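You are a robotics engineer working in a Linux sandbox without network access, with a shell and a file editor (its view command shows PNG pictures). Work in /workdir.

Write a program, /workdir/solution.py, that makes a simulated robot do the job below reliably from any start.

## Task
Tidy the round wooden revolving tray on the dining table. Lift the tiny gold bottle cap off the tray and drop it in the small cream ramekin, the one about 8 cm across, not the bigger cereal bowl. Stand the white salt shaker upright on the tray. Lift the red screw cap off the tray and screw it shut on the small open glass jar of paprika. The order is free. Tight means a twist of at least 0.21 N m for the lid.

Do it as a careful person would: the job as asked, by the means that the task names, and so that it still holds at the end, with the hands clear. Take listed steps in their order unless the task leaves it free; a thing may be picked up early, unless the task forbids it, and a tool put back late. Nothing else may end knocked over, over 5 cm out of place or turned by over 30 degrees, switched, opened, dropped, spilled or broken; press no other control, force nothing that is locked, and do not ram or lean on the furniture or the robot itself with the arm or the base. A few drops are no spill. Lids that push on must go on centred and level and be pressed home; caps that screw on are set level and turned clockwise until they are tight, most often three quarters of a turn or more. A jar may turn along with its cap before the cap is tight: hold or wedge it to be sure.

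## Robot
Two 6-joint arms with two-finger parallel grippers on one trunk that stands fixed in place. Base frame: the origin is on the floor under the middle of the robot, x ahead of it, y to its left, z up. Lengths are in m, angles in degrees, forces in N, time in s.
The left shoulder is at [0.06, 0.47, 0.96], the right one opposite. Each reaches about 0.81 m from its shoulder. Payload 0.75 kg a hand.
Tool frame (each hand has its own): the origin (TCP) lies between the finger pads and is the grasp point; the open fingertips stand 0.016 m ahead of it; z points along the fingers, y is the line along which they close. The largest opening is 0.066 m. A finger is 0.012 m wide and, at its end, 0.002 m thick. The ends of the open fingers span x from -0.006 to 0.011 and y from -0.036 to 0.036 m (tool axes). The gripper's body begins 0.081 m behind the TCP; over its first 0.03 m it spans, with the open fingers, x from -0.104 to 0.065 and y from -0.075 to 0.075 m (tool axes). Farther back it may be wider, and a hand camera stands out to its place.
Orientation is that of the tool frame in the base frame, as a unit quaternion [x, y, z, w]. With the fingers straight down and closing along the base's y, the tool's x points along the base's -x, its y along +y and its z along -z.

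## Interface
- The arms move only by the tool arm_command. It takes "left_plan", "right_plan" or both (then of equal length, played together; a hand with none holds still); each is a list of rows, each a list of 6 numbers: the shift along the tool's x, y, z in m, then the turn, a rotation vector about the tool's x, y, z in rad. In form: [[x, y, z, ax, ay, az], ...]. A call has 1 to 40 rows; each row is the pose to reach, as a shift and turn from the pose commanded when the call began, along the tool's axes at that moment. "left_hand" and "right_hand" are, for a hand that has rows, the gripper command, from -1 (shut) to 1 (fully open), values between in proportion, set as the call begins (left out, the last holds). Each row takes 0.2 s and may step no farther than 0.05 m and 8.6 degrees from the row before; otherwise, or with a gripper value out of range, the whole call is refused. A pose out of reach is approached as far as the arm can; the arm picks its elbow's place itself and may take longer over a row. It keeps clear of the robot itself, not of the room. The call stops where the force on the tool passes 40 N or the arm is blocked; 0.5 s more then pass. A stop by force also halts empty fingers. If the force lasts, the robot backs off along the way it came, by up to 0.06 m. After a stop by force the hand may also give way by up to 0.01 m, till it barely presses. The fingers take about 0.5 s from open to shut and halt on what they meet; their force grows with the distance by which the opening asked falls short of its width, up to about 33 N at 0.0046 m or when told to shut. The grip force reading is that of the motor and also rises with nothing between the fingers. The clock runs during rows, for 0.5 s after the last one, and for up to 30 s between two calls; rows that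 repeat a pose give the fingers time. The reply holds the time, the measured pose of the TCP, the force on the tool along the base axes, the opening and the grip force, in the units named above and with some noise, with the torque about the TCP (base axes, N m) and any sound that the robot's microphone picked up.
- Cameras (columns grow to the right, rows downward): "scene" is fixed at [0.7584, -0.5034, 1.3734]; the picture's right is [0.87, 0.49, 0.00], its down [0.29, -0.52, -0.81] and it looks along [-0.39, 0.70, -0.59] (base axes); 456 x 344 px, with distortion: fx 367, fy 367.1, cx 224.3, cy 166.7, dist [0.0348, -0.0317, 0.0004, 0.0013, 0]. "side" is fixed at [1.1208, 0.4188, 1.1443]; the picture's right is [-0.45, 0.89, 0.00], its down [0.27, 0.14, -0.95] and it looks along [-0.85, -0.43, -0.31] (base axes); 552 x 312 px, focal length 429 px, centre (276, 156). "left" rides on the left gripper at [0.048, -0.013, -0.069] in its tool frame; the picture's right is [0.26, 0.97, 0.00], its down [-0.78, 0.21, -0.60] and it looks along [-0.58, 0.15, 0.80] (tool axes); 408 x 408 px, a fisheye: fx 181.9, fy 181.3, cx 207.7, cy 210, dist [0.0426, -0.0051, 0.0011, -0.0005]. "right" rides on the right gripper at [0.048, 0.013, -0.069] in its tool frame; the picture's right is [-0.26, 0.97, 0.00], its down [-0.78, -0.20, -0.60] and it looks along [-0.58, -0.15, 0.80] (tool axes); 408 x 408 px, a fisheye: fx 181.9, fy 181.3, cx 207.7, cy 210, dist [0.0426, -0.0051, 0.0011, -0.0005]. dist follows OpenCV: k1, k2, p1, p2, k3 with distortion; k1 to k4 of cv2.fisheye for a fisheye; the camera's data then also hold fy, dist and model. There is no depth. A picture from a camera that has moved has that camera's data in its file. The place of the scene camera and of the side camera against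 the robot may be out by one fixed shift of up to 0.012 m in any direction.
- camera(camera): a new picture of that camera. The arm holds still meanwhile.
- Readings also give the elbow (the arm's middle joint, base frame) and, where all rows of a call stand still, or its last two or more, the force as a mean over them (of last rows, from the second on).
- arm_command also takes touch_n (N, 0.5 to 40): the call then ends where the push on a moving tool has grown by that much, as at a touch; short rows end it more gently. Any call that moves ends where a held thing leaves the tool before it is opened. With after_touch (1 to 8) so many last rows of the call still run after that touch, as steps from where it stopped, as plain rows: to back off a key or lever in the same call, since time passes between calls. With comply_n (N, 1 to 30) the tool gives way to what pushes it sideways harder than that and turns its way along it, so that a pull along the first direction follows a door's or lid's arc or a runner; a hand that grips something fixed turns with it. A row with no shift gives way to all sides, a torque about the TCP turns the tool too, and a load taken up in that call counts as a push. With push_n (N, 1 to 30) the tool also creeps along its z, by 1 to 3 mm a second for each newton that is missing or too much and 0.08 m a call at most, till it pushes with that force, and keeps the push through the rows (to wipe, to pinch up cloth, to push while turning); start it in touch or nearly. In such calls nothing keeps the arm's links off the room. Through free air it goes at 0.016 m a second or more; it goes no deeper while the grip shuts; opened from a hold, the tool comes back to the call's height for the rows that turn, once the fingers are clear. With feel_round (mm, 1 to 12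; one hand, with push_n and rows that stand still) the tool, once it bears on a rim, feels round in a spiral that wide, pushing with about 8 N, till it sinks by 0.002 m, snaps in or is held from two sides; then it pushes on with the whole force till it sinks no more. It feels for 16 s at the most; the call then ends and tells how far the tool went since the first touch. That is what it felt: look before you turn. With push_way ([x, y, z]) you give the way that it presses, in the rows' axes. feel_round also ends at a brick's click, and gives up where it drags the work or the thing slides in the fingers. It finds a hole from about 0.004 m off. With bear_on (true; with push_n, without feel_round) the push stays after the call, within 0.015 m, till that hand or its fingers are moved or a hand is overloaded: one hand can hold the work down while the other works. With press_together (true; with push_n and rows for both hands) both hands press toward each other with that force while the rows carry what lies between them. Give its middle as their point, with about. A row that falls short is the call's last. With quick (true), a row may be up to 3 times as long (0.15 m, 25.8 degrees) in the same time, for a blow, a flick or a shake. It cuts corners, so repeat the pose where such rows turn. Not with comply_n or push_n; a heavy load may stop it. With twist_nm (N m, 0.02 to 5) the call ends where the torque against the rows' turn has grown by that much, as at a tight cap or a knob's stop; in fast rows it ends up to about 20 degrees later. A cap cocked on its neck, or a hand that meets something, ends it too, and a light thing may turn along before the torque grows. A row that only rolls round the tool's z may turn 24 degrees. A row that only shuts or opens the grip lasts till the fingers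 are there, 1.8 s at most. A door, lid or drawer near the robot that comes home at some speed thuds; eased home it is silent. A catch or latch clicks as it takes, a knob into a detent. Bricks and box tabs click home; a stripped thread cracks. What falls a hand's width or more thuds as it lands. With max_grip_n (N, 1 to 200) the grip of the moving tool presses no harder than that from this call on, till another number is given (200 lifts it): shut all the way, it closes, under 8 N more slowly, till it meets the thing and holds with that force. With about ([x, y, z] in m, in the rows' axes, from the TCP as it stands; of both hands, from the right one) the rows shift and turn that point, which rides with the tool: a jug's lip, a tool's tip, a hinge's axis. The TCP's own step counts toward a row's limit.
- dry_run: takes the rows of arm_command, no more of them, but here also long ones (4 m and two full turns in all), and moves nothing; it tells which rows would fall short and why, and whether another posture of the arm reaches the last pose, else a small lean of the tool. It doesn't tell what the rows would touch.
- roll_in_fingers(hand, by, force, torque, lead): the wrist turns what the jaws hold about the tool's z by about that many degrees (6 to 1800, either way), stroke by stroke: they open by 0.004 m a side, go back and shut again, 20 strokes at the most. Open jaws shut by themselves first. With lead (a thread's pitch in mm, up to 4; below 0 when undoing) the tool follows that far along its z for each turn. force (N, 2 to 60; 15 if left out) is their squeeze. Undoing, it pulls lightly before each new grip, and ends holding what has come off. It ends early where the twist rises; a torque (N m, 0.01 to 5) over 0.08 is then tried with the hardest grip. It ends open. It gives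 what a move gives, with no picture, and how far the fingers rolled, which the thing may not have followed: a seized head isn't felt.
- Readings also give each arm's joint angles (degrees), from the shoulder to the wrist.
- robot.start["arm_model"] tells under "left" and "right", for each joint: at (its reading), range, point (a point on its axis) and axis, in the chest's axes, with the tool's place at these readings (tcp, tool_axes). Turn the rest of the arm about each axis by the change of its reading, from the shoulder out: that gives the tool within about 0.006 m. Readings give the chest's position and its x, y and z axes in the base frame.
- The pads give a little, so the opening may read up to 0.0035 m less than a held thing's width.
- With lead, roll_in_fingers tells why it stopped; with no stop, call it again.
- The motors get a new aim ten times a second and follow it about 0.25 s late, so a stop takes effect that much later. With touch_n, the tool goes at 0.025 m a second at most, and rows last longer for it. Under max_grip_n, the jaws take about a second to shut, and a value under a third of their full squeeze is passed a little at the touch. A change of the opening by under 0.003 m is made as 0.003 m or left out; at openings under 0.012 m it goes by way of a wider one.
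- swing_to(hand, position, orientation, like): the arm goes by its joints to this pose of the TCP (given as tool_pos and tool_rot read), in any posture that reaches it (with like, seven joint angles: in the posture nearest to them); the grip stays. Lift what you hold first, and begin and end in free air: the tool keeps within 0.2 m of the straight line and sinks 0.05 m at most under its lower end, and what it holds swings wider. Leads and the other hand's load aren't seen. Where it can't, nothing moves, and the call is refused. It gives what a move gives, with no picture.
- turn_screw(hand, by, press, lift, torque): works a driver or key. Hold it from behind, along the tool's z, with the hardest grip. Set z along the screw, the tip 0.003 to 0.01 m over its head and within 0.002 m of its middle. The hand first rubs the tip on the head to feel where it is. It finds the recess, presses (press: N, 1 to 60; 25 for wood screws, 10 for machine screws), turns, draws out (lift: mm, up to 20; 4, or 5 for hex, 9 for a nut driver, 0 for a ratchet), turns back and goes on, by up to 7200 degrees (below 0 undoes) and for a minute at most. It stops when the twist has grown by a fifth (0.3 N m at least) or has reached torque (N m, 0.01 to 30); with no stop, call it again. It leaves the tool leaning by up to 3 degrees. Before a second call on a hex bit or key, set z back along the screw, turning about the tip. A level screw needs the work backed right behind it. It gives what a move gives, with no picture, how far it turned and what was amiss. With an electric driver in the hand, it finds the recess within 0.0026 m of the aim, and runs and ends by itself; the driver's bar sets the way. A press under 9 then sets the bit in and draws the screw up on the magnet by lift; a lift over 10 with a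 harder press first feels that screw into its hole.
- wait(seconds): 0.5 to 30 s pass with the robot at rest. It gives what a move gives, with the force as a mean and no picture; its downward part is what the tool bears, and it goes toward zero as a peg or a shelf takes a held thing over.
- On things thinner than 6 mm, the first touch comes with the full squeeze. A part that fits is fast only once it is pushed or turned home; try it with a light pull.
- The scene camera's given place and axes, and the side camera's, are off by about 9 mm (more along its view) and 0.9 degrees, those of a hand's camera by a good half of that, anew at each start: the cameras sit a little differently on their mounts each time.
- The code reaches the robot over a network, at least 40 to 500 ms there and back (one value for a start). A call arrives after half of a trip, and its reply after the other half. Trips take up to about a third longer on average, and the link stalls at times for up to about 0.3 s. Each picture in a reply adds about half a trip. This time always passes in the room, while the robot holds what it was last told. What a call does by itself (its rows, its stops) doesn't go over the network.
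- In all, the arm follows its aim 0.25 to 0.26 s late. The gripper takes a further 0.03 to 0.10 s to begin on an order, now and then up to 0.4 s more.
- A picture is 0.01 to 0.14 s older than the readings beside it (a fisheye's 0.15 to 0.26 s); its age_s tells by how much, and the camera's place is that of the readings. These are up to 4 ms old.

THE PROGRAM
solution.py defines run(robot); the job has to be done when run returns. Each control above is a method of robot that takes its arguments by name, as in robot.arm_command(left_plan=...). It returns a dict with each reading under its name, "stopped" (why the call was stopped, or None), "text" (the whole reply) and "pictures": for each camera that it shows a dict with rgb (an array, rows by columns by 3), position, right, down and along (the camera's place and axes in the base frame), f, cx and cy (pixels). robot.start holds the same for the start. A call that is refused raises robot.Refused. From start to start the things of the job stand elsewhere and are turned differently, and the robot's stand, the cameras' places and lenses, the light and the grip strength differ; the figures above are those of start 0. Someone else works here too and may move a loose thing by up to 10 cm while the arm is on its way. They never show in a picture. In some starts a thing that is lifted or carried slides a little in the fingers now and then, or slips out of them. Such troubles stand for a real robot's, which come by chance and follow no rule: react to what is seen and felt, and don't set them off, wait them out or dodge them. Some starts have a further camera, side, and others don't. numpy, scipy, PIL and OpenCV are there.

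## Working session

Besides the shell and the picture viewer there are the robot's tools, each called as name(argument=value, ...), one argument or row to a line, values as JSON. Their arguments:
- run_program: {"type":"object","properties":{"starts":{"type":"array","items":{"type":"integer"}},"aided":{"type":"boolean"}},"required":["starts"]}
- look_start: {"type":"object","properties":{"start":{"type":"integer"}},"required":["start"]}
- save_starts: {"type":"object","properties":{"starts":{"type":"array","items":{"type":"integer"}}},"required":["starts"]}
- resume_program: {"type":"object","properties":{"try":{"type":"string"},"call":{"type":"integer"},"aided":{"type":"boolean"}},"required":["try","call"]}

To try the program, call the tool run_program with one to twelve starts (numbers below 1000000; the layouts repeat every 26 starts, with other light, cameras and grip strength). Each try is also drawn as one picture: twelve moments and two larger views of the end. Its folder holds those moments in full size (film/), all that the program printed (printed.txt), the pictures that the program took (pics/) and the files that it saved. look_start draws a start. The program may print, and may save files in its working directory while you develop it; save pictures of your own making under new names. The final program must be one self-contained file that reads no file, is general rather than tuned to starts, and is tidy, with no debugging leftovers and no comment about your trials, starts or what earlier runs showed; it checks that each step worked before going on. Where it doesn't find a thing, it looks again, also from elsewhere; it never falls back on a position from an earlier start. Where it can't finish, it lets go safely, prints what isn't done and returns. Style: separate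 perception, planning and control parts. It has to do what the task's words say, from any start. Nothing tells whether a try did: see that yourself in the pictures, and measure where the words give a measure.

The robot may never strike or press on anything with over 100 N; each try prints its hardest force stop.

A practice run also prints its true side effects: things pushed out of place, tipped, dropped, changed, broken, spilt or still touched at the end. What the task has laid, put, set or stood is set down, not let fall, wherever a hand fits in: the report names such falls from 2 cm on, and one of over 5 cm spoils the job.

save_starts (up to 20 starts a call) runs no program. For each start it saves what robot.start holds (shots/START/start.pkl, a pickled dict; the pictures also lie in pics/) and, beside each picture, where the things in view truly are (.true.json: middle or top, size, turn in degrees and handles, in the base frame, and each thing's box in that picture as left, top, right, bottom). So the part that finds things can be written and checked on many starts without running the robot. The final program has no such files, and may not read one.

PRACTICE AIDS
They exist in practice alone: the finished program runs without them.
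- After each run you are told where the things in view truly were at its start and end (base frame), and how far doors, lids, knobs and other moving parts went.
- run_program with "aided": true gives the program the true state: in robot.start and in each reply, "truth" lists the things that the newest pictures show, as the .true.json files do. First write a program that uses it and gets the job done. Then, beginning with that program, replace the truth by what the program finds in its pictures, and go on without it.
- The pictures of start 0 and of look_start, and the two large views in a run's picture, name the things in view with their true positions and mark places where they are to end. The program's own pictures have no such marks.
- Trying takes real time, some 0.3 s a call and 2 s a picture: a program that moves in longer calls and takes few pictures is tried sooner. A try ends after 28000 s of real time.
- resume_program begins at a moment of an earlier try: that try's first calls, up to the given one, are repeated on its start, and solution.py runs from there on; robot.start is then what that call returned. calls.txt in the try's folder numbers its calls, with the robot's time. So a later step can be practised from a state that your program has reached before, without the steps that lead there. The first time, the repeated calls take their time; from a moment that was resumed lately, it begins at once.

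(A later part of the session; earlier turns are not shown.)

```bash
cd /workdir; ls dev dev/src; wc -l dev/src/*.py; cat dev/build.sh; cat dev/tr.sh
```

```text
dev:
__pycache__
beside.py
build.sh
captest.py
colours.py
crop.py
devsol.py
ds.py
ed.py
edge.pkl
epi.py
errfit.py
exp.py
exp2.py
exp3.py
exp4.py
exp5.py
exp6.py
fallen.py
geo.py
h2.py
h3.py
holdmap.py
jt.py
kin0.py
lag.py
lag2.py
lay.py
lib0.py
mont.py
ortho.py
pecks.py
plantest.py
ram.pkl
rec.py
replay.py
rescuetest.py
rimtest.py
s1.png
s2.png
seats.py
sfm.py
sfm_005_start1.pkl
sfm_005_start28.pkl
sfm_005_start7.pkl
sheet.py
sol.py
sol_019.py
sol_020.py
src
src_020
src_026
src_034
src_038
src_041
src_044
study.py
summary.py
surv.pkl
survey2.py
survtest.py
tl.py
tr.sh
tracer.py
verdict.py

dev/src:
a_head.py
b_geom.py
c_cam.py
d_find.py
e_plan.py
f_ctrl.py
g_job.py
    28 dev/src/a_head.py
   132 dev/src/b_geom.py
   199 dev/src/c_cam.py
   288 dev/src/d_find.py
   631 dev/src/e_plan.py
   288 dev/src/f_ctrl.py
   664 dev/src/g_job.py
  2230 total
#!/bin/bash
cd /workdir/dev; cat src/*.py > sol.py; python3 -c "import sol"
#!/bin/bash
# tr.sh run first last : the trace between two calls
awk -v a=$2 -v b=$3 '{ if (match($0,/\[[0-9]+ [0-9.]+s\]/)) n=substr($0,RSTART+1,RLENGTH)+0; if (n>=a && n<=b) print }' /workdir/runs/$1/trace.txt | grep -v "> park\|cam {" | sed -E "s/^ +//; s/ +/ /g; s/\[ /[/g; s/'(left|right)_hand'/h/" | cut -c1-${4:-130}
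```

```bash
cd /workdir; cat dev/src/a_head.py dev/src/b_geom.py dev/src/e_plan.py
```

```text
"""Tidy the revolving tray: bottle cap into the ramekin, red cap onto the jar, salt shaker onto the tray.

Lengths are in metres and angles in radians. Poses are 4 x 4 matrices in the table frame: the
robot's base frame, raised so that the table top is z = 0.
"""
import contextlib
import functools
import itertools
from collections import Counter
from typing import Callable, NamedTuple

import cv2
import numpy as np
from scipy.spatial.transform import Rotation

SIDES = ("left", "right")
UP = np.array([0.0, 0.0, 1.0])
DEG = np.pi / 180


class Trouble(Exception):
    """A step could not be done."""


class ForceStop(Trouble):
    """The robot stopped a move because of the force that it read."""


# ======================================================================================
# Geometry
# ======================================================================================

def ramp(value, nothing, full):
    return np.clip((value - nothing) / (full - nothing), 0, 1)


def unit(v):
    return v / np.maximum(np.linalg.norm(v, axis=-1, keepdims=True), 1e-12)


def wrap(angle):
    return (angle + np.pi) % (2 * np.pi) - np.pi


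def turn(rotvec):
    return cv2.Rodrigues(np.asarray(rotvec, float))[0]


def rotvec_of(matrix):
    return Rotation.from_matrix(matrix).as_rotvec()


def make_pose(position, rotation=np.eye(3)):
    pose = np.eye(4)
    pose[:3, :3], pose[:3, 3] = rotation, position
    return pose


def inverse(pose):
    return make_pose(-pose[:3, :3].T @ pose[:3, 3], pose[:3, :3].T)


def carry(pose, points):
    return np.asarray(points, float) @ pose[:3, :3].T + pose[:3, 3]


def raised(pose, height):
    return make_pose(height * UP) @ pose


def apart(first, second):
    """The distance between points as seen from above."""
    return np.linalg.norm(np.asarray(first)[..., :2] - np.asarray(second)[..., :2], axis=-1)


def heading(origin, point):
    """The direction from origin to point as seen from above."""
    return np.arctan2(point[1] - origin[1], point[0] - origin[0])


def spokes(angles):
    return np.stack([np.cos(angles), np.sin(angles), np.zeros_like(angles)], -1)


def circle(middle, radius):
    """Points on a level circle."""
    return middle + radius * spokes(np.linspace(0, 2 * np.pi, 12 + int(radius * 800), endpoint=False))


def swivel(pivot, rotvec):
    """The motion that turns by rotvec about the point pivot."""
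    rotation = turn(rotvec)
    return make_pose(pivot - rotation @ pivot, rotation)


def between(start, end):
    """The shift and rotation vector, along the table frame's axes, from one pose to another."""
    return np.r_[end[:3, 3] - start[:3, 3], rotvec_of(end[:3, :3] @ start[:3, :3].T)]


def nudged(pose, step):
    return make_pose(pose[:3, 3] + step[:3], turn(step[3:]) @ pose[:3, :3])


def from_axes(axes):
    """The rotation nearest to three rounded axes."""
    u, _, vt = np.linalg.svd(np.array(axes, float).T)
    return u @ vt


class Chain:
    """The kinematics of one arm, in the base frame."""

    def __init__(self, model, chest):
        real = [i for i, axis in enumerate(model["axis"]) if any(axis)]
        self.index = real
        self.rest = np.array(model["at"])[real] * DEG
        self.points = np.array(model["point"])[real] + chest
        self.axes = unit(np.array(model["axis"])[real])
        self.tool = make_pose(np.array(model["tcp"]) + chest, from_axes(model["tool_axes"]))
        self.shoulder = self.points[1]
        self.hand_length = np.linalg.norm(self.tool[:3, 3] - self.points[4])
        self.upper_arm, self.forearm = np.linalg.norm(np.diff(self.points[[1, 2, 4]], axis=0), axis=1)
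        elbow = self.points[2] - self.shoulder
        slope = np.arctan2(elbow[2], elbow @ np.cross(self.axes[1], UP))
        self.least_slope = slope + self.rest[1] - model["range"][real[1]][1] * DEG    # of the upper arm

    def forward(self, angles):
        """The tool's pose, the joints' places and the joints' axes."""
        motion, points, axes = np.eye(4), [], []
        for point, axis, angle in zip(self.points, self.axes, angles - self.rest):
            points.append(carry(motion, point))
            axes.append(motion[:3, :3] @ axis)
            motion = motion @ swivel(point, axis * angle)
        return motion @ self.tool, np.array(points), np.array(axes)

    def slopes(self, angles):
        """The tool's pose, and how it shifts and turns with each joint."""
        tool, points, axes = self.forward(angles)
        return tool, np.vstack([np.cross(axes, tool[:3, 3] - points).T, axes.T])

    def solve(self, pose, angles):
        """The joint angles near the given ones that bring the tool to pose."""
        for _ in range(40):
            tool, slopes = self.slopes(angles)
            error = between(tool, pose)
            if np.abs(error).max() < 1e-5:
                break
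            step = np.linalg.solve(slopes.T @ slopes + 1e-5 * np.eye(6), slopes.T @ error)
            angles = angles + step / max(1.0, np.abs(step).max() / 0.3)
        return angles

    def blend(self, pose, angles):
        """The joint angles that best agree with a rounded reading of the pose and of the angles."""
        tool, slopes = self.slopes(angles)
        weight = np.repeat([1 / 0.0001, 1 / (0.07 * DEG)], 3) ** 2
        normal = slopes.T @ (slopes * weight[:, None]) + np.eye(6) / (0.035 * DEG) ** 2
        return angles + np.linalg.solve(normal, slopes.T @ (weight * between(tool, pose)))


# ======================================================================================
# Planning
# ======================================================================================

EASY_REACH, FULL_REACH = 0.577, 0.585    # from shoulder to wrist, for fine work and on the way
LEAST_BEND = 15 * DEG                    # a straighter wrist may flip over
MOST_ROLL = 160 * DEG                    # of the forearm and of the hand
FINGERTIPS = 0.016
FULL_GAP, HOLD_GAP, SCREW_GAP, SHUT_GAP = 0.066, 0.06, 0.054, 0.004


def hand_pose(arm, point, tilt=0.0, yaw=0.0, lean=0.0):
    """The tool at point, fingers down, then tilted away from the shoulder, leant aside and turned by yaw."""
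    facing = turn((heading(arm.shoulder, point) + yaw) * UP)
    return make_pose(point, facing @ turn([lean, 0, 0]) @ turn([0, np.pi - tilt, 0]))


def pressing_pose(arm, point, tilt, yaw=0.0, lean=0.0):
    """The pose with the ends of the fingers at point."""
    return hand_pose(arm, point, tilt, yaw, lean) @ make_pose(-FINGERTIPS * UP)


def stance(arm, pose):
    """The tool's heading and distance from the shoulder, its height, tilt, yaw and lean."""
    point = pose[:3, 3]
    towards = heading(arm.shoulder, point)
    yaw, lean, pitch = Rotation.from_matrix(turn(-towards * UP) @ pose[:3, :3] @ turn([0, np.pi, 0])).as_euler("ZXY")
    return np.array([towards, apart(point, arm.shoulder), point[2], -pitch, yaw, lean])


def wrist_from_shoulder(arm, pose):
    return carry(arm.chain_pose(pose), -arm.chain.hand_length * UP) - arm.chain.shoulder


def corner(opposite, first, second):
    """A triangle's angle between its first and second side."""
    return np.arccos(np.clip((first ** 2 + second ** 2 - opposite ** 2) / (2 * first * second), -1, 1))


def wrist_bends(arm, pose):
    """How far the hand is bent from the forearm's line: downward, and to the left."""
    out, fingers, chain = wrist_from_shoulder(arm, pose), pose[:3, 2], arm.chain
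    length, ahead = np.linalg.norm(out), unit(out * (1, 1, 0))
    at_wrist = corner(chain.upper_arm, length, chain.forearm)
    return (np.arctan2(-fingers[2], fingers @ ahead) - at_wrist + np.arcsin(out[2] / length),
            np.arcsin(fingers @ np.cross(UP, ahead)))


def spare_reach(arm, pose):
    """About how much farther out the arm could work, as far as its length and its shoulder go."""
    out = wrist_from_shoulder(arm, pose)
    length = np.linalg.norm(out)
    slope = np.arcsin(out[2] / length) + corner(arm.chain.forearm, length, arm.chain.upper_arm)
    return min(EASY_REACH - length, 0.21 * (slope - arm.least_slope))


def easy(arm, pose):
    return spare_reach(arm, pose) > 0


def within_reach(arm, pose):
    """The pose, drawn toward the shoulder as far as the arm's length asks for."""
    out = wrist_from_shoulder(arm, pose)
    excess = np.hypot(*out[:2]) - np.sqrt(max(FULL_REACH ** 2 - out[2] ** 2, 0))
    return make_pose(-max(excess, 0) * unit(out * (1, 1, 0))) @ pose


def backed(arm, pose, distance):
    """The pose, drawn back along the fingers and upward."""
    return within_reach(arm, make_pose(distance * unit(0.6 * UP - pose[:3, 2])) @ pose)


def lookout(arm, pose, height):
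    """A pose above the given one from which the hand's camera looks well down."""
    _, _, _, tilt, yaw, _ = stance(arm, pose)
    return within_reach(arm, hand_pose(arm, pose[:3, 3] + height * UP, min(tilt, 42 * DEG), yaw))


def vantage(arm, place, yaw):
    """A pose for looking down at place, with the hand tilted as far as the distance asks for."""
    far = ramp(apart(place, arm.shoulder), 0.55, 0.68)
    return within_reach(arm, hand_pose(arm, place * (1, 1, 0) + 0.2 * UP, far * 39 * DEG, (1 - 0.6 * far) * yaw))


def line(start, end, step):
    """Poses from start to end along a straight line, at most step apart."""
    whole = between(start, end)
    count = int(max(np.linalg.norm(whole[:3]) / step, np.linalg.norm(whole[3:]) / (7.5 * DEG))) + 1
    return [nudged(start, whole * (k + 1) / count) for k in range(count)]


def arc(arm, start, end, step=0.04):
    """Poses from start to end along an arc round the shoulder, which keeps the way within reach."""
    first, last = stance(arm, start), stance(arm, end)
    change = last - first
    length = np.linalg.norm(change[:3] * (max(first[1], last[1]), 1, 1))
    count = int(max(length / step, np.linalg.norm(change[3:] + (0, change[0], 0)) / (8 * DEG))) + 1
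    return [within_reach(arm, hand_pose(arm, arm.shoulder * (1, 1, 0) + distance * spokes(towards) + z * UP, *angles))
            for towards, distance, z, *angles in np.linspace(first, last, count + 1)[1:]]


def wrist_allows(arm, start, end):
    """Whether the wrist neither straightens nor rolls too far on the arc from start to end."""
    angles = arm.posture_for(start)
    for pose in arc(arm, start, end):
        angles = arm.angles_for(pose, angles)
        if abs(angles[4]) < LEAST_BEND or max(abs(angles[3]), abs(angles[5])) > MOST_ROLL:
            return False
    return True


def thinned(poses, step):
    """Some of the poses after the first, about step apart, with the last."""
    steps = np.array([between(start, end) for start, end in zip(poses, poses[1:])])
    lengths = np.cumsum(np.maximum(np.linalg.norm(steps[:, :3], axis=1) / step,
                                   np.linalg.norm(steps[:, 3:], axis=1) / (8 * DEG)))
    return [poses[k + 1] for k in np.flatnonzero(np.diff(np.floor(lengths), prepend=0)[:-1])] + poses[-1:]


def tilts_to(most):
    return np.arange(0, most + 1, 3) * DEG


def yaws_at(tilt):
    """The turns of the hand about the vertical that the wrist allows at a tilt."""
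    most = int(max(150 - 2.2 * abs(tilt) / DEG, 40) / 5)
    return np.arange(-most, most + 1) * 5 * DEG


# Where the left hand takes its first pictures: x, y, z, tilt, yaw, lean. The right hand mirrors it.
SURVEY = ((0.30, 0.28, 0.27, 0, 0, 0), (0.34, 0.16, 0.22, 0, -50, 0), (0.42, 0.17, 0.26, -10, 35, 7),
          (0.53, 0.24, 0.24, 0, -15, 0), (0.58, 0.30, 0.27, 2, -80, 12), (0.52, 0.38, 0.30, 10, -35, -15),
          (0.42, 0.34, 0.33, -15, 20, 18), (0.31, 0.40, 0.30, 0, -70, 0), (0.31, 0.47, 0.33, 0, 0, 0))
SURVEY_ALONE = ((0.46, 0.08, 0.22, 30, 5, 0), (0.34, 0.05, 0.22, 10, 40, 0))    # in the middle, one hand at a time


def survey_pose(arm, stop):
    x, y, z, tilt, yaw, lean = stop
    mirror = 1 if arm.side == "left" else -1
    return hand_pose(arm, np.array([x, mirror * y, z]), tilt * DEG, mirror * yaw * DEG, mirror * lean * DEG)


def lowest_tip(pose):
    """The height of the fingertips' lowest corner."""
    return carry(pose, [(x, 0, FINGERTIPS) for x in (-0.006, 0.006)])[:, 2].min()


def hand_boxes(arm, gap):
    """The hand as boxes in the tool frame, each by its low and its high corner; the first four are the fingertips."""
    finger = np.array([[(-0.008, 0, -0.001), (0.008, 0.007, FINGERTIPS)], [(-0.013, 0, -0.012), (0.013, 0.014, -0.001)],
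                       [(-0.020, 0, -0.030), (0.020, 0.020, -0.012)], [(-0.026, 0, -0.078), (0.026, 0.025, -0.030)]])
    fingers = [(box + (0, gap / 2, 0)) * (1, mirror, 1) for box in finger for mirror in (1, -1)]
    body = [[(-0.022, -0.076, -0.105), (0.020, 0.076, -0.078)], [(-0.035, -0.035, -0.220), (0.030, 0.035, -0.080)],
            [(-0.104, -0.022, -0.135), (-0.06, 0.022, -0.095)], [(-0.114, -0.022, -0.135), (0.000, 0.022, -0.108)]]
    camera = np.array([(0.028, 0.002, -0.090), (0.063, 0.025, -0.068)]) * (1, -1 if arm.side == "left" else 1, 1)
    return np.sort(fingers + body + [camera], axis=1)


def hand_points(arm):
    """Points all over a hand, where it is now."""
    points = [list(itertools.product(*np.linspace(low, high, 5).T)) for low, high in hand_boxes(arm, arm.gap)]
    return carry(arm.pose, np.vstack(points))


def hand_room(arm, poses, gap, points):
    """For each pose, how far the hand stays from the points."""
    poses = np.array(poses)
    local = (points - poses[:, None, :3, 3]) @ poses[:, :3, :3]
    rooms = [np.linalg.norm(local - np.clip(local, *box), axis=-1).min(1) for box in hand_boxes(arm, gap)]
    return np.min(rooms, axis=0)


class Bite(NamedTuple):
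    """How a thing is gripped."""

    height: float   # of the point that is gripped, above its foot
    point: tuple    # where that point lies in the tool frame; the very ends of the fingers stand off toward +x
    look: float     # from how far above the grip the hand takes its last look
    gap: float      # how far the fingers open
    width: float    # the most that they can stand apart when they hold it


BITES = {CAP: Bite(0.003, (0.003, 0, 0.013), 0.04, 0.043, 0.033),
         LID: Bite(0.008, (0, 0, 0.008), 0.04, SCREW_GAP, 0.043),
         CAPPED_JAR: Bite(0.066, (0, 0, 0), 0.09, FULL_GAP, 0.047),
         SHAKER: Bite(WAIST, (0, 0, 0.002), 0.11, FULL_GAP, 0.046),
         FALLEN_SHAKER: Bite(FALLEN_WAIST, (0, 0, 0.009), 0.07, 0.048, 0.046)}
BITES[EDGEWISE_CAP] = BITES[CAP]


def grip_pose(arm, shape, place, tilt, yaw, lean=0.0):
    bite = BITES[shape]
    return hand_pose(arm, place + bite.height * UP, tilt, yaw, lean) @ make_pose(np.negative(bite.point))


# The red cap's way onto the neck: its tilt in degrees, and how far its low edge is outside the neck and below the rim.
HOOK = ((20, 0.0035, 0.0035), (20, 0.0, 0.0035), (20, -0.0035, 0.0035), (13, -0.0035, 0.0045),
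        (6, -0.0035, 0.0055), (0, -0.0035, 0.007), (0, -0.001, 0.008))


def hooking_poses(arm, seat, mouth):
    """Poses that tilt the red cap, draw its low edge against the neck and level it; in seat it lies on the rim."""
< truncated lines 363-549 >
....pose, goal, 0.01)
        places = np.array([pose[:3, 3] for pose in poses])
        heights = np.full(len(poses), min(places[[0, -1], 2])) if arm.load else places[:, 2].copy()

        def lifted(indices):
            return [within_reach(arm, raised(poses[k], heights[k] - places[k, 2])) for k in indices]

        blocked = np.arange(len(poses))
        while len(blocked):
            room = self.room(arm, lifted(blocked), arm.gap, load=arm.load)
            blocked = blocked[(room < 0.02) & (heights[blocked] < 0.25)]
            heights[blocked] += 0.005
        heights = (heights - np.maximum(apart(places[:, None], places) - 0.015, 0)).max(1)
        heights = np.minimum(np.maximum.accumulate(heights), np.maximum.accumulate(heights[::-1])[::-1])
        return lifted(range(len(poses)))

    # ---- grips ----

    def best_grip(self, arm, shape, choices, sideways=False, gap=None):
        """The best of choices for gripping a thing, given the room there, with the wrist bent down or sideways."""
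        choices = [choice for choice in choices
                   if easy(arm, choice.pose) and wrist_bends(arm, choice.pose)[sideways] > LEAST_BEND]
        if not choices:
            return None
        ways = [(pose, raised(pose, 0.03), backed(arm, pose, 0.04)) for _, _, pose, _ in choices]
        rooms = [self.room(arm, poses, gap or BITES[shape].gap, shape) for poses in zip(*ways)]
        return cheapest(choice._replace(cost=choice.cost + cost + 10 * sideways)
                        for choice, cost in zip(choices, tight_spot(np.min(rooms, axis=0))) if np.isfinite(cost))

    def grip(self, arm, shape, place, tilt, sideways=False):
        """The best pose with this tilt for taking or leaving a thing at place."""
        choices = [Choice((tilt + 0.05 * abs(yaw)) / DEG, arm, grip_pose(arm, shape, place, tilt, yaw))
                   for yaw in yaws_at(tilt)]
        return self.best_grip(arm, shape, choices, sideways)

    def transfer(self, arm, shape, place, goals, most_tilt):
        """The best grip from which a thing can be left upright at one of goals, the detail; the first is the best."""
        choices = []
        for tilt, sideways in itertools.product(tilts_to(most_tilt), (False, True)):
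            if choices and tilt / DEG > cheapest(choices).cost:
                break
            take = self.grip(arm, shape, place, tilt, sideways=sideways)
            for rank, goal in enumerate(goals if take else ()):
                leave = self.grip(arm, shape, goal, tilt, sideways=sideways)
                if leave:
                    choices.append(take._replace(cost=take.cost + leave.cost - tilt / DEG + 5 * rank, detail=goal))
        return cheapest(choices)

    def leave(self, arm, place):
        """The best pose for leaving the held thing upright at place, with the wrist still bent as it was."""
        load = arm.load
        return cheapest(self.grip(arm, load.shape, place, load.tilt, sideways=sideways)
                        for sideways in (False, True) if load.bends[sideways] > 0.8 * LEAST_BEND)

    def free_spots(self, arms, shape):
        """Free places for a thing on the tray and the table, those that all the arms reach best first."""
        tray = self.places[TRAY]
        floor = level_grid(tray + TRAY_FLOOR * UP, (0.12, 0.12), 0.02).reshape(-1, 3)
        table = self.standing_room[::5]
        spots = np.vstack([floor[apart(floor, tray) < 0.125], table[apart(table, tray) > TRAY.radius + 0.05]])
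        gaps = [apart(spots, place) - other.radius for other, place in self.others(shape)]
        spots = spots[np.min(gaps + [spots[:, 0] - self.PLANK_FRONT - 0.04], axis=0) > 0.06]
        return spots[np.argsort(np.max([apart(spots, arm.shoulder) for arm in arms], axis=0))]

    def drop(self, arm):
        """The best pose for letting the bottle cap go in the ramekin's mouth."""
        choices = []
        for tilt, height in itertools.product(tilts_to(75)[::2], np.arange(0.025, 0.08, 0.008)):
            for sideways in (False, True):
                if not choices or tilt / DEG + 800 * height < cheapest(choices).cost:
                    choice = self.grip(arm, CAP, self.places[RAMEKIN] + height * UP, tilt, sideways)
                    choices += [choice._replace(cost=choice.cost + 800 * height)] if choice else []
        return cheapest(choices)

    def overlook(self, arm, place, seat):
        """A pose much like seat, but with the hand's camera straight above the jar at place."""
        towards = hand_pose(arm, place)[:3, :3]
        rotations = [seat[:3, :3]] + [towards @ turn([0, -tilt, 0]) @ turn(roll * DEG * UP)
                                      for tilt in tilts_to(45) for roll in range(-120, 121, 10)]
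        for rotation in sorted(rotations, key=lambda rotation: -np.trace(seat[:3, :3].T @ rotation)):
            pose = make_pose(place + (JAR.height + 0.105) * UP - rotation @ arm.eye, rotation)
            if -0.1 < -rotation[2, 0] < 0.22 and easy(arm, pose) and self.room(arm, [pose], SCREW_GAP)[0] > 0.008:
                return pose
        return None

    def lid_transfer(self, arm, place, most_tilt):
        """The best grip on the red cap at place from which the arm can sight the jar and set the cap on it."""
        jar = self.places[JAR] + 0.006 * spokes(heading(arm.shoulder, self.places[JAR]))
        choice = self.transfer(arm, LID, place, [jar + JAR.height * UP], most_tilt)
        return choice if choice and self.overlook(arm, jar, choice.pose) is not None else None

    # ---- the fallen salt shaker ----

    def fallen_grip(self, arm, place, facing, tilt):
        """The best pose for the fallen shaker at place, with the hand facing along it and tilted that way."""
        yaw = wrap(facing - heading(arm.shoulder, place))
        poses = {lean: grip_pose(arm, FALLEN_SHAKER, place, tilt, yaw, lean * DEG) for lean in range(-16, 17, 8)}
        choices = [Choice(0.3 * abs(tilt) / DEG + abs(lean), arm, pose) for lean, pose in poses.items()]
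        return self.best_grip(arm, FALLEN_SHAKER, choices) if abs(yaw) < 155 * DEG else None

    def rescue(self, arms, taker, place):
        """The best grip of taker on the fallen shaker; the detail is its next form, place and grip, on the tray.

        A hand that leans over its head can stand it up by tilting. Else it is laid where one of arms gets at it so.
        """
        middle = self.places[TRAY] + TRAY_FLOOR * UP
        spots = sorted(level_grid(middle, (0.08, 0.08), 0.04).reshape(-1, 3), key=lambda spot: apart(spot, middle))[:13]
        for other, taken in self.others(SHAKER):
            spots = [spot for spot in spots if apart(spot, taken) > 0.07 + other.radius]

        @functools.cache
        def stands(arm, tilt):
            return [(spot, leave) for spot in spots for sideways in (False, True)
                    if (leave := self.grip(arm, SHAKER, spot, tilt + 90 * DEG + FALLEN_DIP, sideways))]

        def best(choices):
            return next((choice for choice in sorted(choices, key=lambda choice: choice.cost)
                         if wrist_allows(choice.arm, raised(choice.pose, 0.06), choice.detail[2])), None)

        def rightings(arm, place, towards):
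            for tilt in np.arange(-35, -19, 5) * DEG:
                take = self.fallen_grip(arm, place, towards, tilt)
                for spot, leave in stands(arm, tilt) if take else ():
                    yield take._replace(cost=take.cost + leave.cost + 200 * apart(spot, middle),
                                        detail=(SHAKER, spot, leave.pose))

        @functools.cache
        def promise(index, towards):
            nearest = min(apart(spots[index], arm.shoulder) for arm in arms)
            return 100 * nearest + (500 if any(best(rightings(arm, spots[index], towards)) for arm in arms) else 700)

        def shunts(towards):
            for flip, tilt in itertools.product((0, np.pi), np.arange(-30, 56, 10) * DEG):
                facing = towards + flip
                takes = {skew: self.fallen_grip(taker, place, facing + skew * DEG, tilt) for skew in (0, -15, 15)}
                take = cheapest(take._replace(cost=take.cost + 2 * abs(skew)) for skew, take in takes.items() if take)
                for index, laid in itertools.product(range(len(spots)), np.arange(0, 360, 30) * DEG) if take else ():
                    leave = self.fallen_grip(taker, spots[index], laid + flip, tilt)
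                    if leave:
                        yield take._replace(cost=take.cost + leave.cost + promise(index, laid),
                                            detail=(FALLEN_SHAKER, spots[index], leave.pose))

        towards = self.headings[FALLEN_SHAKER]
        return best(rightings(taker, place, towards)) or best(shunts(towards))

    # ---- the jar ----

    def jar_way(self, start, end):
        """The roomiest way for the jar from start to end, round the tray, if it has room enough."""
        tray, length = self.places[TRAY], apart(start, end)
        share = np.linspace(0, 1, int(length / 0.008) + 2)
        towards = spokes(heading(tray, start) + share * wrap(heading(tray, end) - heading(tray, start)))
        distance = apart(tray, start) + share * (apart(tray, end) - apart(tray, start))
        ways = [tray + towards * (distance + bulge * length * np.sin(np.pi * share))[:, None]
                for bulge in (0, 0.07, -0.07, 0.15, -0.15)]
        near_ends = np.maximum(0.012 - 0.3 * length * np.minimum(share, 1 - share), 0)
        rooms = [min((self.berth(JAR, way) + near_ends).min(), 0.018) for way in ways]
        return ways[np.argmax(rooms)] if max(rooms) > 0.007 else None

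    def shift(self, arm, start, end):
        """The best grip for moving the jar from start to end without turning it."""
        way, choices = self.jar_way(start, end), []
        for tilt in tilts_to(39) if way is not None else ():
            if choices and tilt / DEG > cheapest(choices).cost:
                break
            for yaw in yaws_at(tilt)[np.abs(yaws_at(tilt)) < 95 * DEG]:
                take = grip_pose(arm, CAPPED_JAR, start, tilt, yaw)
                poses = [make_pose(point - start) @ take for point in way]
                if all(easy(arm, pose) and wrist_bends(arm, pose)[0] > LEAST_BEND for pose in poses):
                    room = self.room(arm, poses, without=CAPPED_JAR).min()
                    choices.append(Choice((tilt + 0.05 * abs(yaw)) / DEG + tight_spot(room + 0.004), arm, take))
        return cheapest(choice for choice in choices if np.isfinite(choice.cost))

    def hold(self, arm, jar):
        """The best pose for holding the jar from the side while it stands on the table; a level, deep hold is best."""
        poses, costs = [], []
        for tilt, yaw, short in itertools.product((85, 82), range(-50, 51, 5), (0, 0.004)):
            pose = hand_pose(arm, jar + self.HOLD_HEIGHT * UP, tilt * DEG, yaw * DEG) @ make_pose(-short * UP)
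            if easy(arm, pose):
                poses.append(pose)
                costs.append(2.5 * (85 - tilt) + 0.1 * abs(yaw) + 2000 * short
                             + 1000 * max(0.012 - spare_reach(arm, pose), 0))
        if not poses:
            return None
        rooms = [self.room(arm, [backed(arm, pose, distance) for pose in poses], HOLD_GAP, CAPPED_JAR)
                 for distance in (0.0, 0.03)]
        rooms.append(hand_room(arm, poses, HOLD_GAP, self.plank - arm.reading_error(poses[np.argmin(costs)])))
        costs += tight_spot(np.min(rooms, axis=0))
        return Choice(costs.min(), arm, poses[costs.argmin()]) if np.isfinite(costs.min()) else None

    def station(self, arms, patience):
        """The best hold of the jar that lets the other hand screw from straight above.

        The detail is the place to which the jar must first be moved, if any; patience is the cost of moving it at all.
        """
        jar, best = self.places[CAPPED_JAR], None
        spots = self.standing_room[self.berth(JAR, self.standing_room) > 0.011]
        for spot in [None] + sorted(spots, key=lambda spot: apart(spot, jar)):
            place, spare, cost = (jar, 0.0, 0.0) if spot is None else (spot, 0.004, patience + 100 * apart(spot, jar))
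            if best and cost > best.cost:
                break
            for arm, holder in itertools.permutations(arms):
                hold = spare_reach(arm, raised(screwing_pose(arm, place, 0), 0.01)) > spare and self.hold(holder, place)
                if hold and not (best and cost + hold.cost > best.cost):
                    if spot is None or any(self.shift(mover, jar, spot) for mover in arms):
                        best = hold._replace(cost=cost + hold.cost, detail=spot)
        return best

    # ---- strokes with the shut fingertips ----

    def cap_stroke(self, form, arm, place):
        """The best pose for pressing on the bottle cap; the detail is a way that topples it or draws it clear."""
        top = place + form.height * UP
        if form is EDGEWISE_CAP:
            tips, ends = [top], place + np.outer((0.024, -0.024), spokes(self.headings[form]))
        else:
            tips, ends = [top, *(top + 0.006 * spokes(np.arange(0, 360, 60) * DEG))], self.free_spots([arm], form)
        stances = [(tilt, yaw, lean) for tilt in np.arange(-36, 49, 12) * DEG for yaw in yaws_at(tilt)[::4]
                   for lean in (0, 18 * DEG, -18 * DEG)]
        choices = [Choice(np.abs(angles) @ (1, 0.05, 1) / DEG + 2000 * apart(tip, top), arm,
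                          pressing_pose(arm, tip, *angles)) for tip in tips for angles in stances]
        press = self.best_grip(arm, form, choices, gap=SHUT_GAP)
        for end in sorted(ends[ends[:, 2] == place[2]], key=lambda end: apart(end, place))[:40] if press else ():
            poses = line(press.pose, make_pose(end - place) @ press.pose, 0.006)
            berths = self.berth(form, np.linspace(place, end, 20))
            if (berths.min() > min(berths[0], 0) - 0.001 and easy(arm, poses[-1])
                    and self.room(arm, poses, SHUT_GAP, form).min() > 0.001):
                return press._replace(detail=poses)
        return None

    def tray_stroke(self, arm, angle):
        """The poses in which the shut fingertips, pressed on the tray, take it round anticlockwise by angle."""
        tray = self.places[TRAY] + TRAY_FLOOR * UP
        riders = [(place, 0.035 + max(shape.radius, shape.height / 2))
                  for shape, place in self.others(TRAY) if place[2] > 0]
        for tilt, first in itertools.product(tilts_to(33), np.arange(0, 360, 10) * DEG):
            tips = tray + 0.09 * spokes(first + np.linspace(0, angle, int(abs(angle) / (8 * DEG)) + 2))
            poses = [pressing_pose(arm, tip, tilt) for tip in tips]
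            if all(easy(arm, pose) for pose in poses) and all(apart(tips[0], place) > berth for place, berth in riders):
                return Choice(tilt / DEG, arm, poses[0], poses[1:])
        return None
```

```bash
cd /workdir; sed -n 195,395p dev/src/e_plan.py
```

```text
# The red cap's way onto the neck: its tilt in degrees, and how far its low edge is outside the neck and below the rim.
HOOK = ((20, 0.0035, 0.0035), (20, 0.0, 0.0035), (20, -0.0035, 0.0035), (13, -0.0035, 0.0045),
        (6, -0.0035, 0.0055), (0, -0.0035, 0.007), (0, -0.001, 0.008))


def hooking_poses(arm, seat, mouth):
    """Poses that tilt the red cap, draw its low edge against the neck and level it; in seat it lies on the rim."""
    across = unit(np.cross(seat[:3, 1], UP))
    ways = [[make_pose(-outside * ahead - depth * UP)
             @ swivel(mouth - JAR.edge[1] * ahead, tilt * DEG * np.cross(ahead, UP)) @ seat
             for tilt, outside, depth in HOOK] for ahead in (across, -across)]
    return min(ways, key=lambda way: abs(np.linalg.norm(wrist_from_shoulder(arm, way[0])) - 0.35))


def screwing_pose(arm, jar, yaw):
    """The pose in which the fingertips stand either side of the red cap on the jar."""
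    return hand_pose(arm, jar + (CAPPED_JAR.height - 0.013 + FINGERTIPS) * UP, 0, yaw)


def screwing_stroke(arm, jar, holder):
    """The first and last yaw of a long clockwise roll over the jar that keeps clear of the holding hand."""
    yaws = np.arange(160, -161, -10) * DEG
    points = hand_points(holder)
    room = hand_room(arm, [screwing_pose(arm, jar, yaw) for yaw in yaws], SCREW_GAP, points[points[:, 2] > 0.12])
    spans = [(first, last) for first, last in itertools.combinations(range(len(yaws)), 2) if last - first >= 6]
    first, last = max(spans, key=lambda span: np.ptp(span) ** 0.5 * (min(0.02, *room[span[0]:span[1] + 1]) - 0.004))
    return yaws[first], yaws[last]


class Load(NamedTuple):
    """A thing in the hand."""

    shape: Shape
    origin: np.ndarray   # where it stood
    tilt: float          # the hand's tilt at which it is upright
    bends: tuple         # how the wrist was bent when it was taken
    hang: float          # how far its foot lies below the TCP
    foot: np.ndarray     # its foot's pose in the tool frame

    @classmethod
    def of(cls, arm, pose, shape, place):
        """The thing that stands at place while the hand holds it in pose."""
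        return cls(shape, place, stance(arm, pose)[3], wrist_bends(arm, pose), pose[2, 3] - place[2],
                   inverse(pose) @ make_pose(place))


class Choice(NamedTuple):
    """A pose for an arm, with what else the plan has settled."""

    cost: float
    arm: object
    pose: np.ndarray
    detail: object = None


def cheapest(choices):
    return min((choice for choice in choices if choice), key=lambda choice: choice.cost, default=None)


def tight_spot(room):
    """The cost of having little room, in the measure of degrees of tilt."""
    return np.where(room > 0.001, 3000 * np.maximum(0.012 - room, 0), np.inf)


class Scene:
    """Where the things stand, and where that leaves room for a hand."""

    MIDDLE, HALF = np.array([0.52, -0.05, 0.0]), (0.36, 0.6)    # the part of the table that the arms can reach
    PLANK_FRONT, PLANK_TOP = 0.178, 0.085                       # what the arms stand on
    HOLD_HEIGHT = 0.067                                         # where the second hand takes the jar

    def __init__(self):
        self.places = {}
        self.guesses = {}                        # by name, where to look first for things whose places are in doubt
        self.standing_room = np.zeros((0, 3))    # places on the table top, well away from its edges
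        self.headings = {}                       # where the axes of things that lie on their sides point
        self.ruled_out = []                      # where a thing that is being looked for has proved not to be
        self.plank = np.array([(self.PLANK_FRONT, y, self.PLANK_TOP - below)
                               for y in np.arange(-0.6, 0.6, 0.01) for below in (0, 0.025)])

    def others(self, shape):
        """The things other than this one and the tray, each with its place."""
        return [(other, place) for other, place in self.places.items() if other.name not in (shape.name, TRAY.name)]

    def lose(self, shape, guess):
        self.guesses[shape.name] = np.r_[guess[:2], self.ground(guess)]
        self.places = {other: place for other, place in self.places.items() if other.name != shape.name}

    def put(self, shape, place):
        self.lose(shape, place)
        self.places[shape] = place

    def last_seen(self, shape):
        return self.places.get(shape, self.guesses.get(shape.name))

    def ground(self, points):
        return TRAY_FLOOR * (apart(points, self.places[TRAY]) < TRAY.radius)

    def best_place(self, shape, views, middle, half, step):
        """The likeliest free place for a thing, on the table or on the tray, and its score."""
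        best, tray = (None, 0.0), self.places.get(TRAY)
        areas = [(middle * (1, 1, 0), half)]
        if shape is not TRAY:
            areas.append((tray + TRAY_FLOOR * UP, (TRAY.radius,) * 2))
        for centre, extent in areas:
            grid, scores = score_places(shape if len(views) == 1 else from_afar(shape), views, centre, extent, step)
            scores[(np.abs(grid - middle)[..., :2] > half).any(-1)] = 0
            if shape is not TRAY:
                inside = apart(grid, tray) < TRAY.edge[1] - shape.edge[1] + 0.005
                scores[~inside if centre[2] else apart(grid, tray) < TRAY.radius] = 0
                for other, place in self.others(shape):
                    scores[apart(grid, place) < other.radius] = 0
            for place in self.ruled_out if len(views) > 1 else ():
                scores[apart(grid, place) < 0.04] = 0
            if scores.max() > best[1]:
                best = grid.reshape(-1, 3)[scores.argmax()], scores.max()
        return best

    def ramekin_moved(self, view, near):
        """Whether a picture shows that the ramekin, which stood near a place, has been moved; notes where to."""
        place = self.places.get(RAMEKIN)
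        if place is None or apart(place, near) > 0.16:
            return False
        seen, score = self.best_place(RAMEKIN, [view], place, (0.11, 0.11), 0.001)
        if score < RAMEKIN.convincing or apart(seen, place) < 0.015:
            return False
        self.put(RAMEKIN, seen)
        return True

    def likeliest(self, shape, view, middle, reach):
        """The form, place and score with which one picture shows a thing near middle; the shaker may stand or lie."""
        if shape is EDGEWISE_CAP:
            return shape, *self.best_side_place(shape, view, middle, reach)
        if shape.name != SHAKER.name:
            return shape, *self.best_place(shape, [view], middle, (reach, reach), 0.001)
        standing = self.best_place(SHAKER, [view], middle, (reach, reach), 0.001)
        lying = self.best_side_place(FALLEN_SHAKER, view, middle, reach)
        lies = lying[1] > max(standing[1], FALLEN_SHAKER.convincing - 0.1 * (FALLEN_SHAKER in self.places))
        return (FALLEN_SHAKER, *lying) if lies else (SHAKER, *standing)

    def best_side_place(self, form, view, middle, reach):
        """The likeliest place for a thing that lies on its side, and its score; notes which way it points."""
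        places = level_grid(middle * (1, 1, 0), (reach, reach), ON_SIDE[form][1]).reshape(-1, 3)
        places[:, 2] = self.ground(places)
        rgb, clear = view.sample(places[None] + FALLEN_WAIST * UP)
        off_rim = np.abs(apart(places, self.places[TRAY]) - (TRAY.radius + TRAY.edge[1]) / 2) > 0.012
        free = [apart(places, place) > other.radius for other, place in self.others(form)]
        places = places[np.all(free + [off_rim, (form.tint(rgb) * clear)[0] > 0.5], axis=0)]
        if not len(places):
            return None, 0.0
        score, place, self.headings[form] = best_on_side(form, view, places)
        return place, score

    def fallen_hints(self, views):
        """The few likeliest places for the fallen salt shaker in pictures from all over the table."""
        found = [self.best_side_place(FALLEN_SHAKER, view, view.eye, 0.25) for view in views]
        found.sort(key=lambda fit: -fit[1])
        return [place for place, score in found[:3] if score > 0.8 * FALLEN_SHAKER.convincing]

    # ---- room and ways ----

    def _obstacles(self, arm, without):
        points = [circle(self.places[TRAY] + TRAY.height * UP, radius) for radius in (TRAY.edge[1], TRAY.radius)]
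        for shape, place in self.others(without):
            points += [circle(place + share * shape.height * UP, shape.radius) for share in (0.6, 1.0)]
            points += [circle(place, radius) for radius in np.arange(0.003, 0.7 * shape.radius, 0.006)]
        points += [circle(arm.shoulder + z * UP, 0.06) for z in (-0.08, -0.04, 0.0, 0.04)]
        return np.vstack(points + [self.plank])

    def room(self, arm, poses, gap=FULL_GAP, without=TRAY, load=None):
        """For each pose, how far the hand and its load stay from all else; the fingertips may meet the ground."""
        poses, points = np.array(poses), self._obstacles(arm, without)
        points = points[apart(points, poses[:, None, :3, 3]).min(0) < 0.25]
        corners = np.array([point for box in hand_boxes(arm, gap)[4:] for point in itertools.product(*box.T)])
        corners = corners @ poses[:, :3, :3].transpose(0, 2, 1) + poses[:, None, :3, 3]
        rooms = [(corners[..., 2] - self.ground(corners)).min(1)]
        if len(points):
            rooms.append(hand_room(arm, poses, gap, points))
        if len(points) and load:
            offsets = points - poses[:, None, :3, 3]
            beside = np.linalg.norm(offsets[..., :2], axis=-1) - load.shape.radius
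            rooms.append(np.maximum(beside, -offsets[..., 2] - load.hang).min(1))
        if load:
            rooms.append(poses[:, 2, 3] - load.hang - self.ground(poses[:, :3, 3]))
        return np.min(rooms, axis=0)

    def berth(self, shape, spots):
        """How far a thing on the table would stand from all else at each of spots."""
        gaps = [apart(spots, place) - other.radius for other, place in self.places.items() if other.name != shape.name]
        return np.min(gaps + [spots[:, 0] - self.PLANK_FRONT], axis=0) - shape.radius

    def route(self, arm, goal):
        """A clear way with one summit, from above the hand to above or below goal; a load is kept low."""
        poses = [arm.pose] + arc(arm, arm.pose, goal, 0.01)
        places = np.array([pose[:3, 3] for pose in poses])
        heights = np.full(len(poses), min(places[[0, -1], 2])) if arm.load else places[:, 2].copy()

        def lifted(indices):
            return [within_reach(arm, raised(poses[k], heights[k] - places[k, 2])) for k in indices]
```

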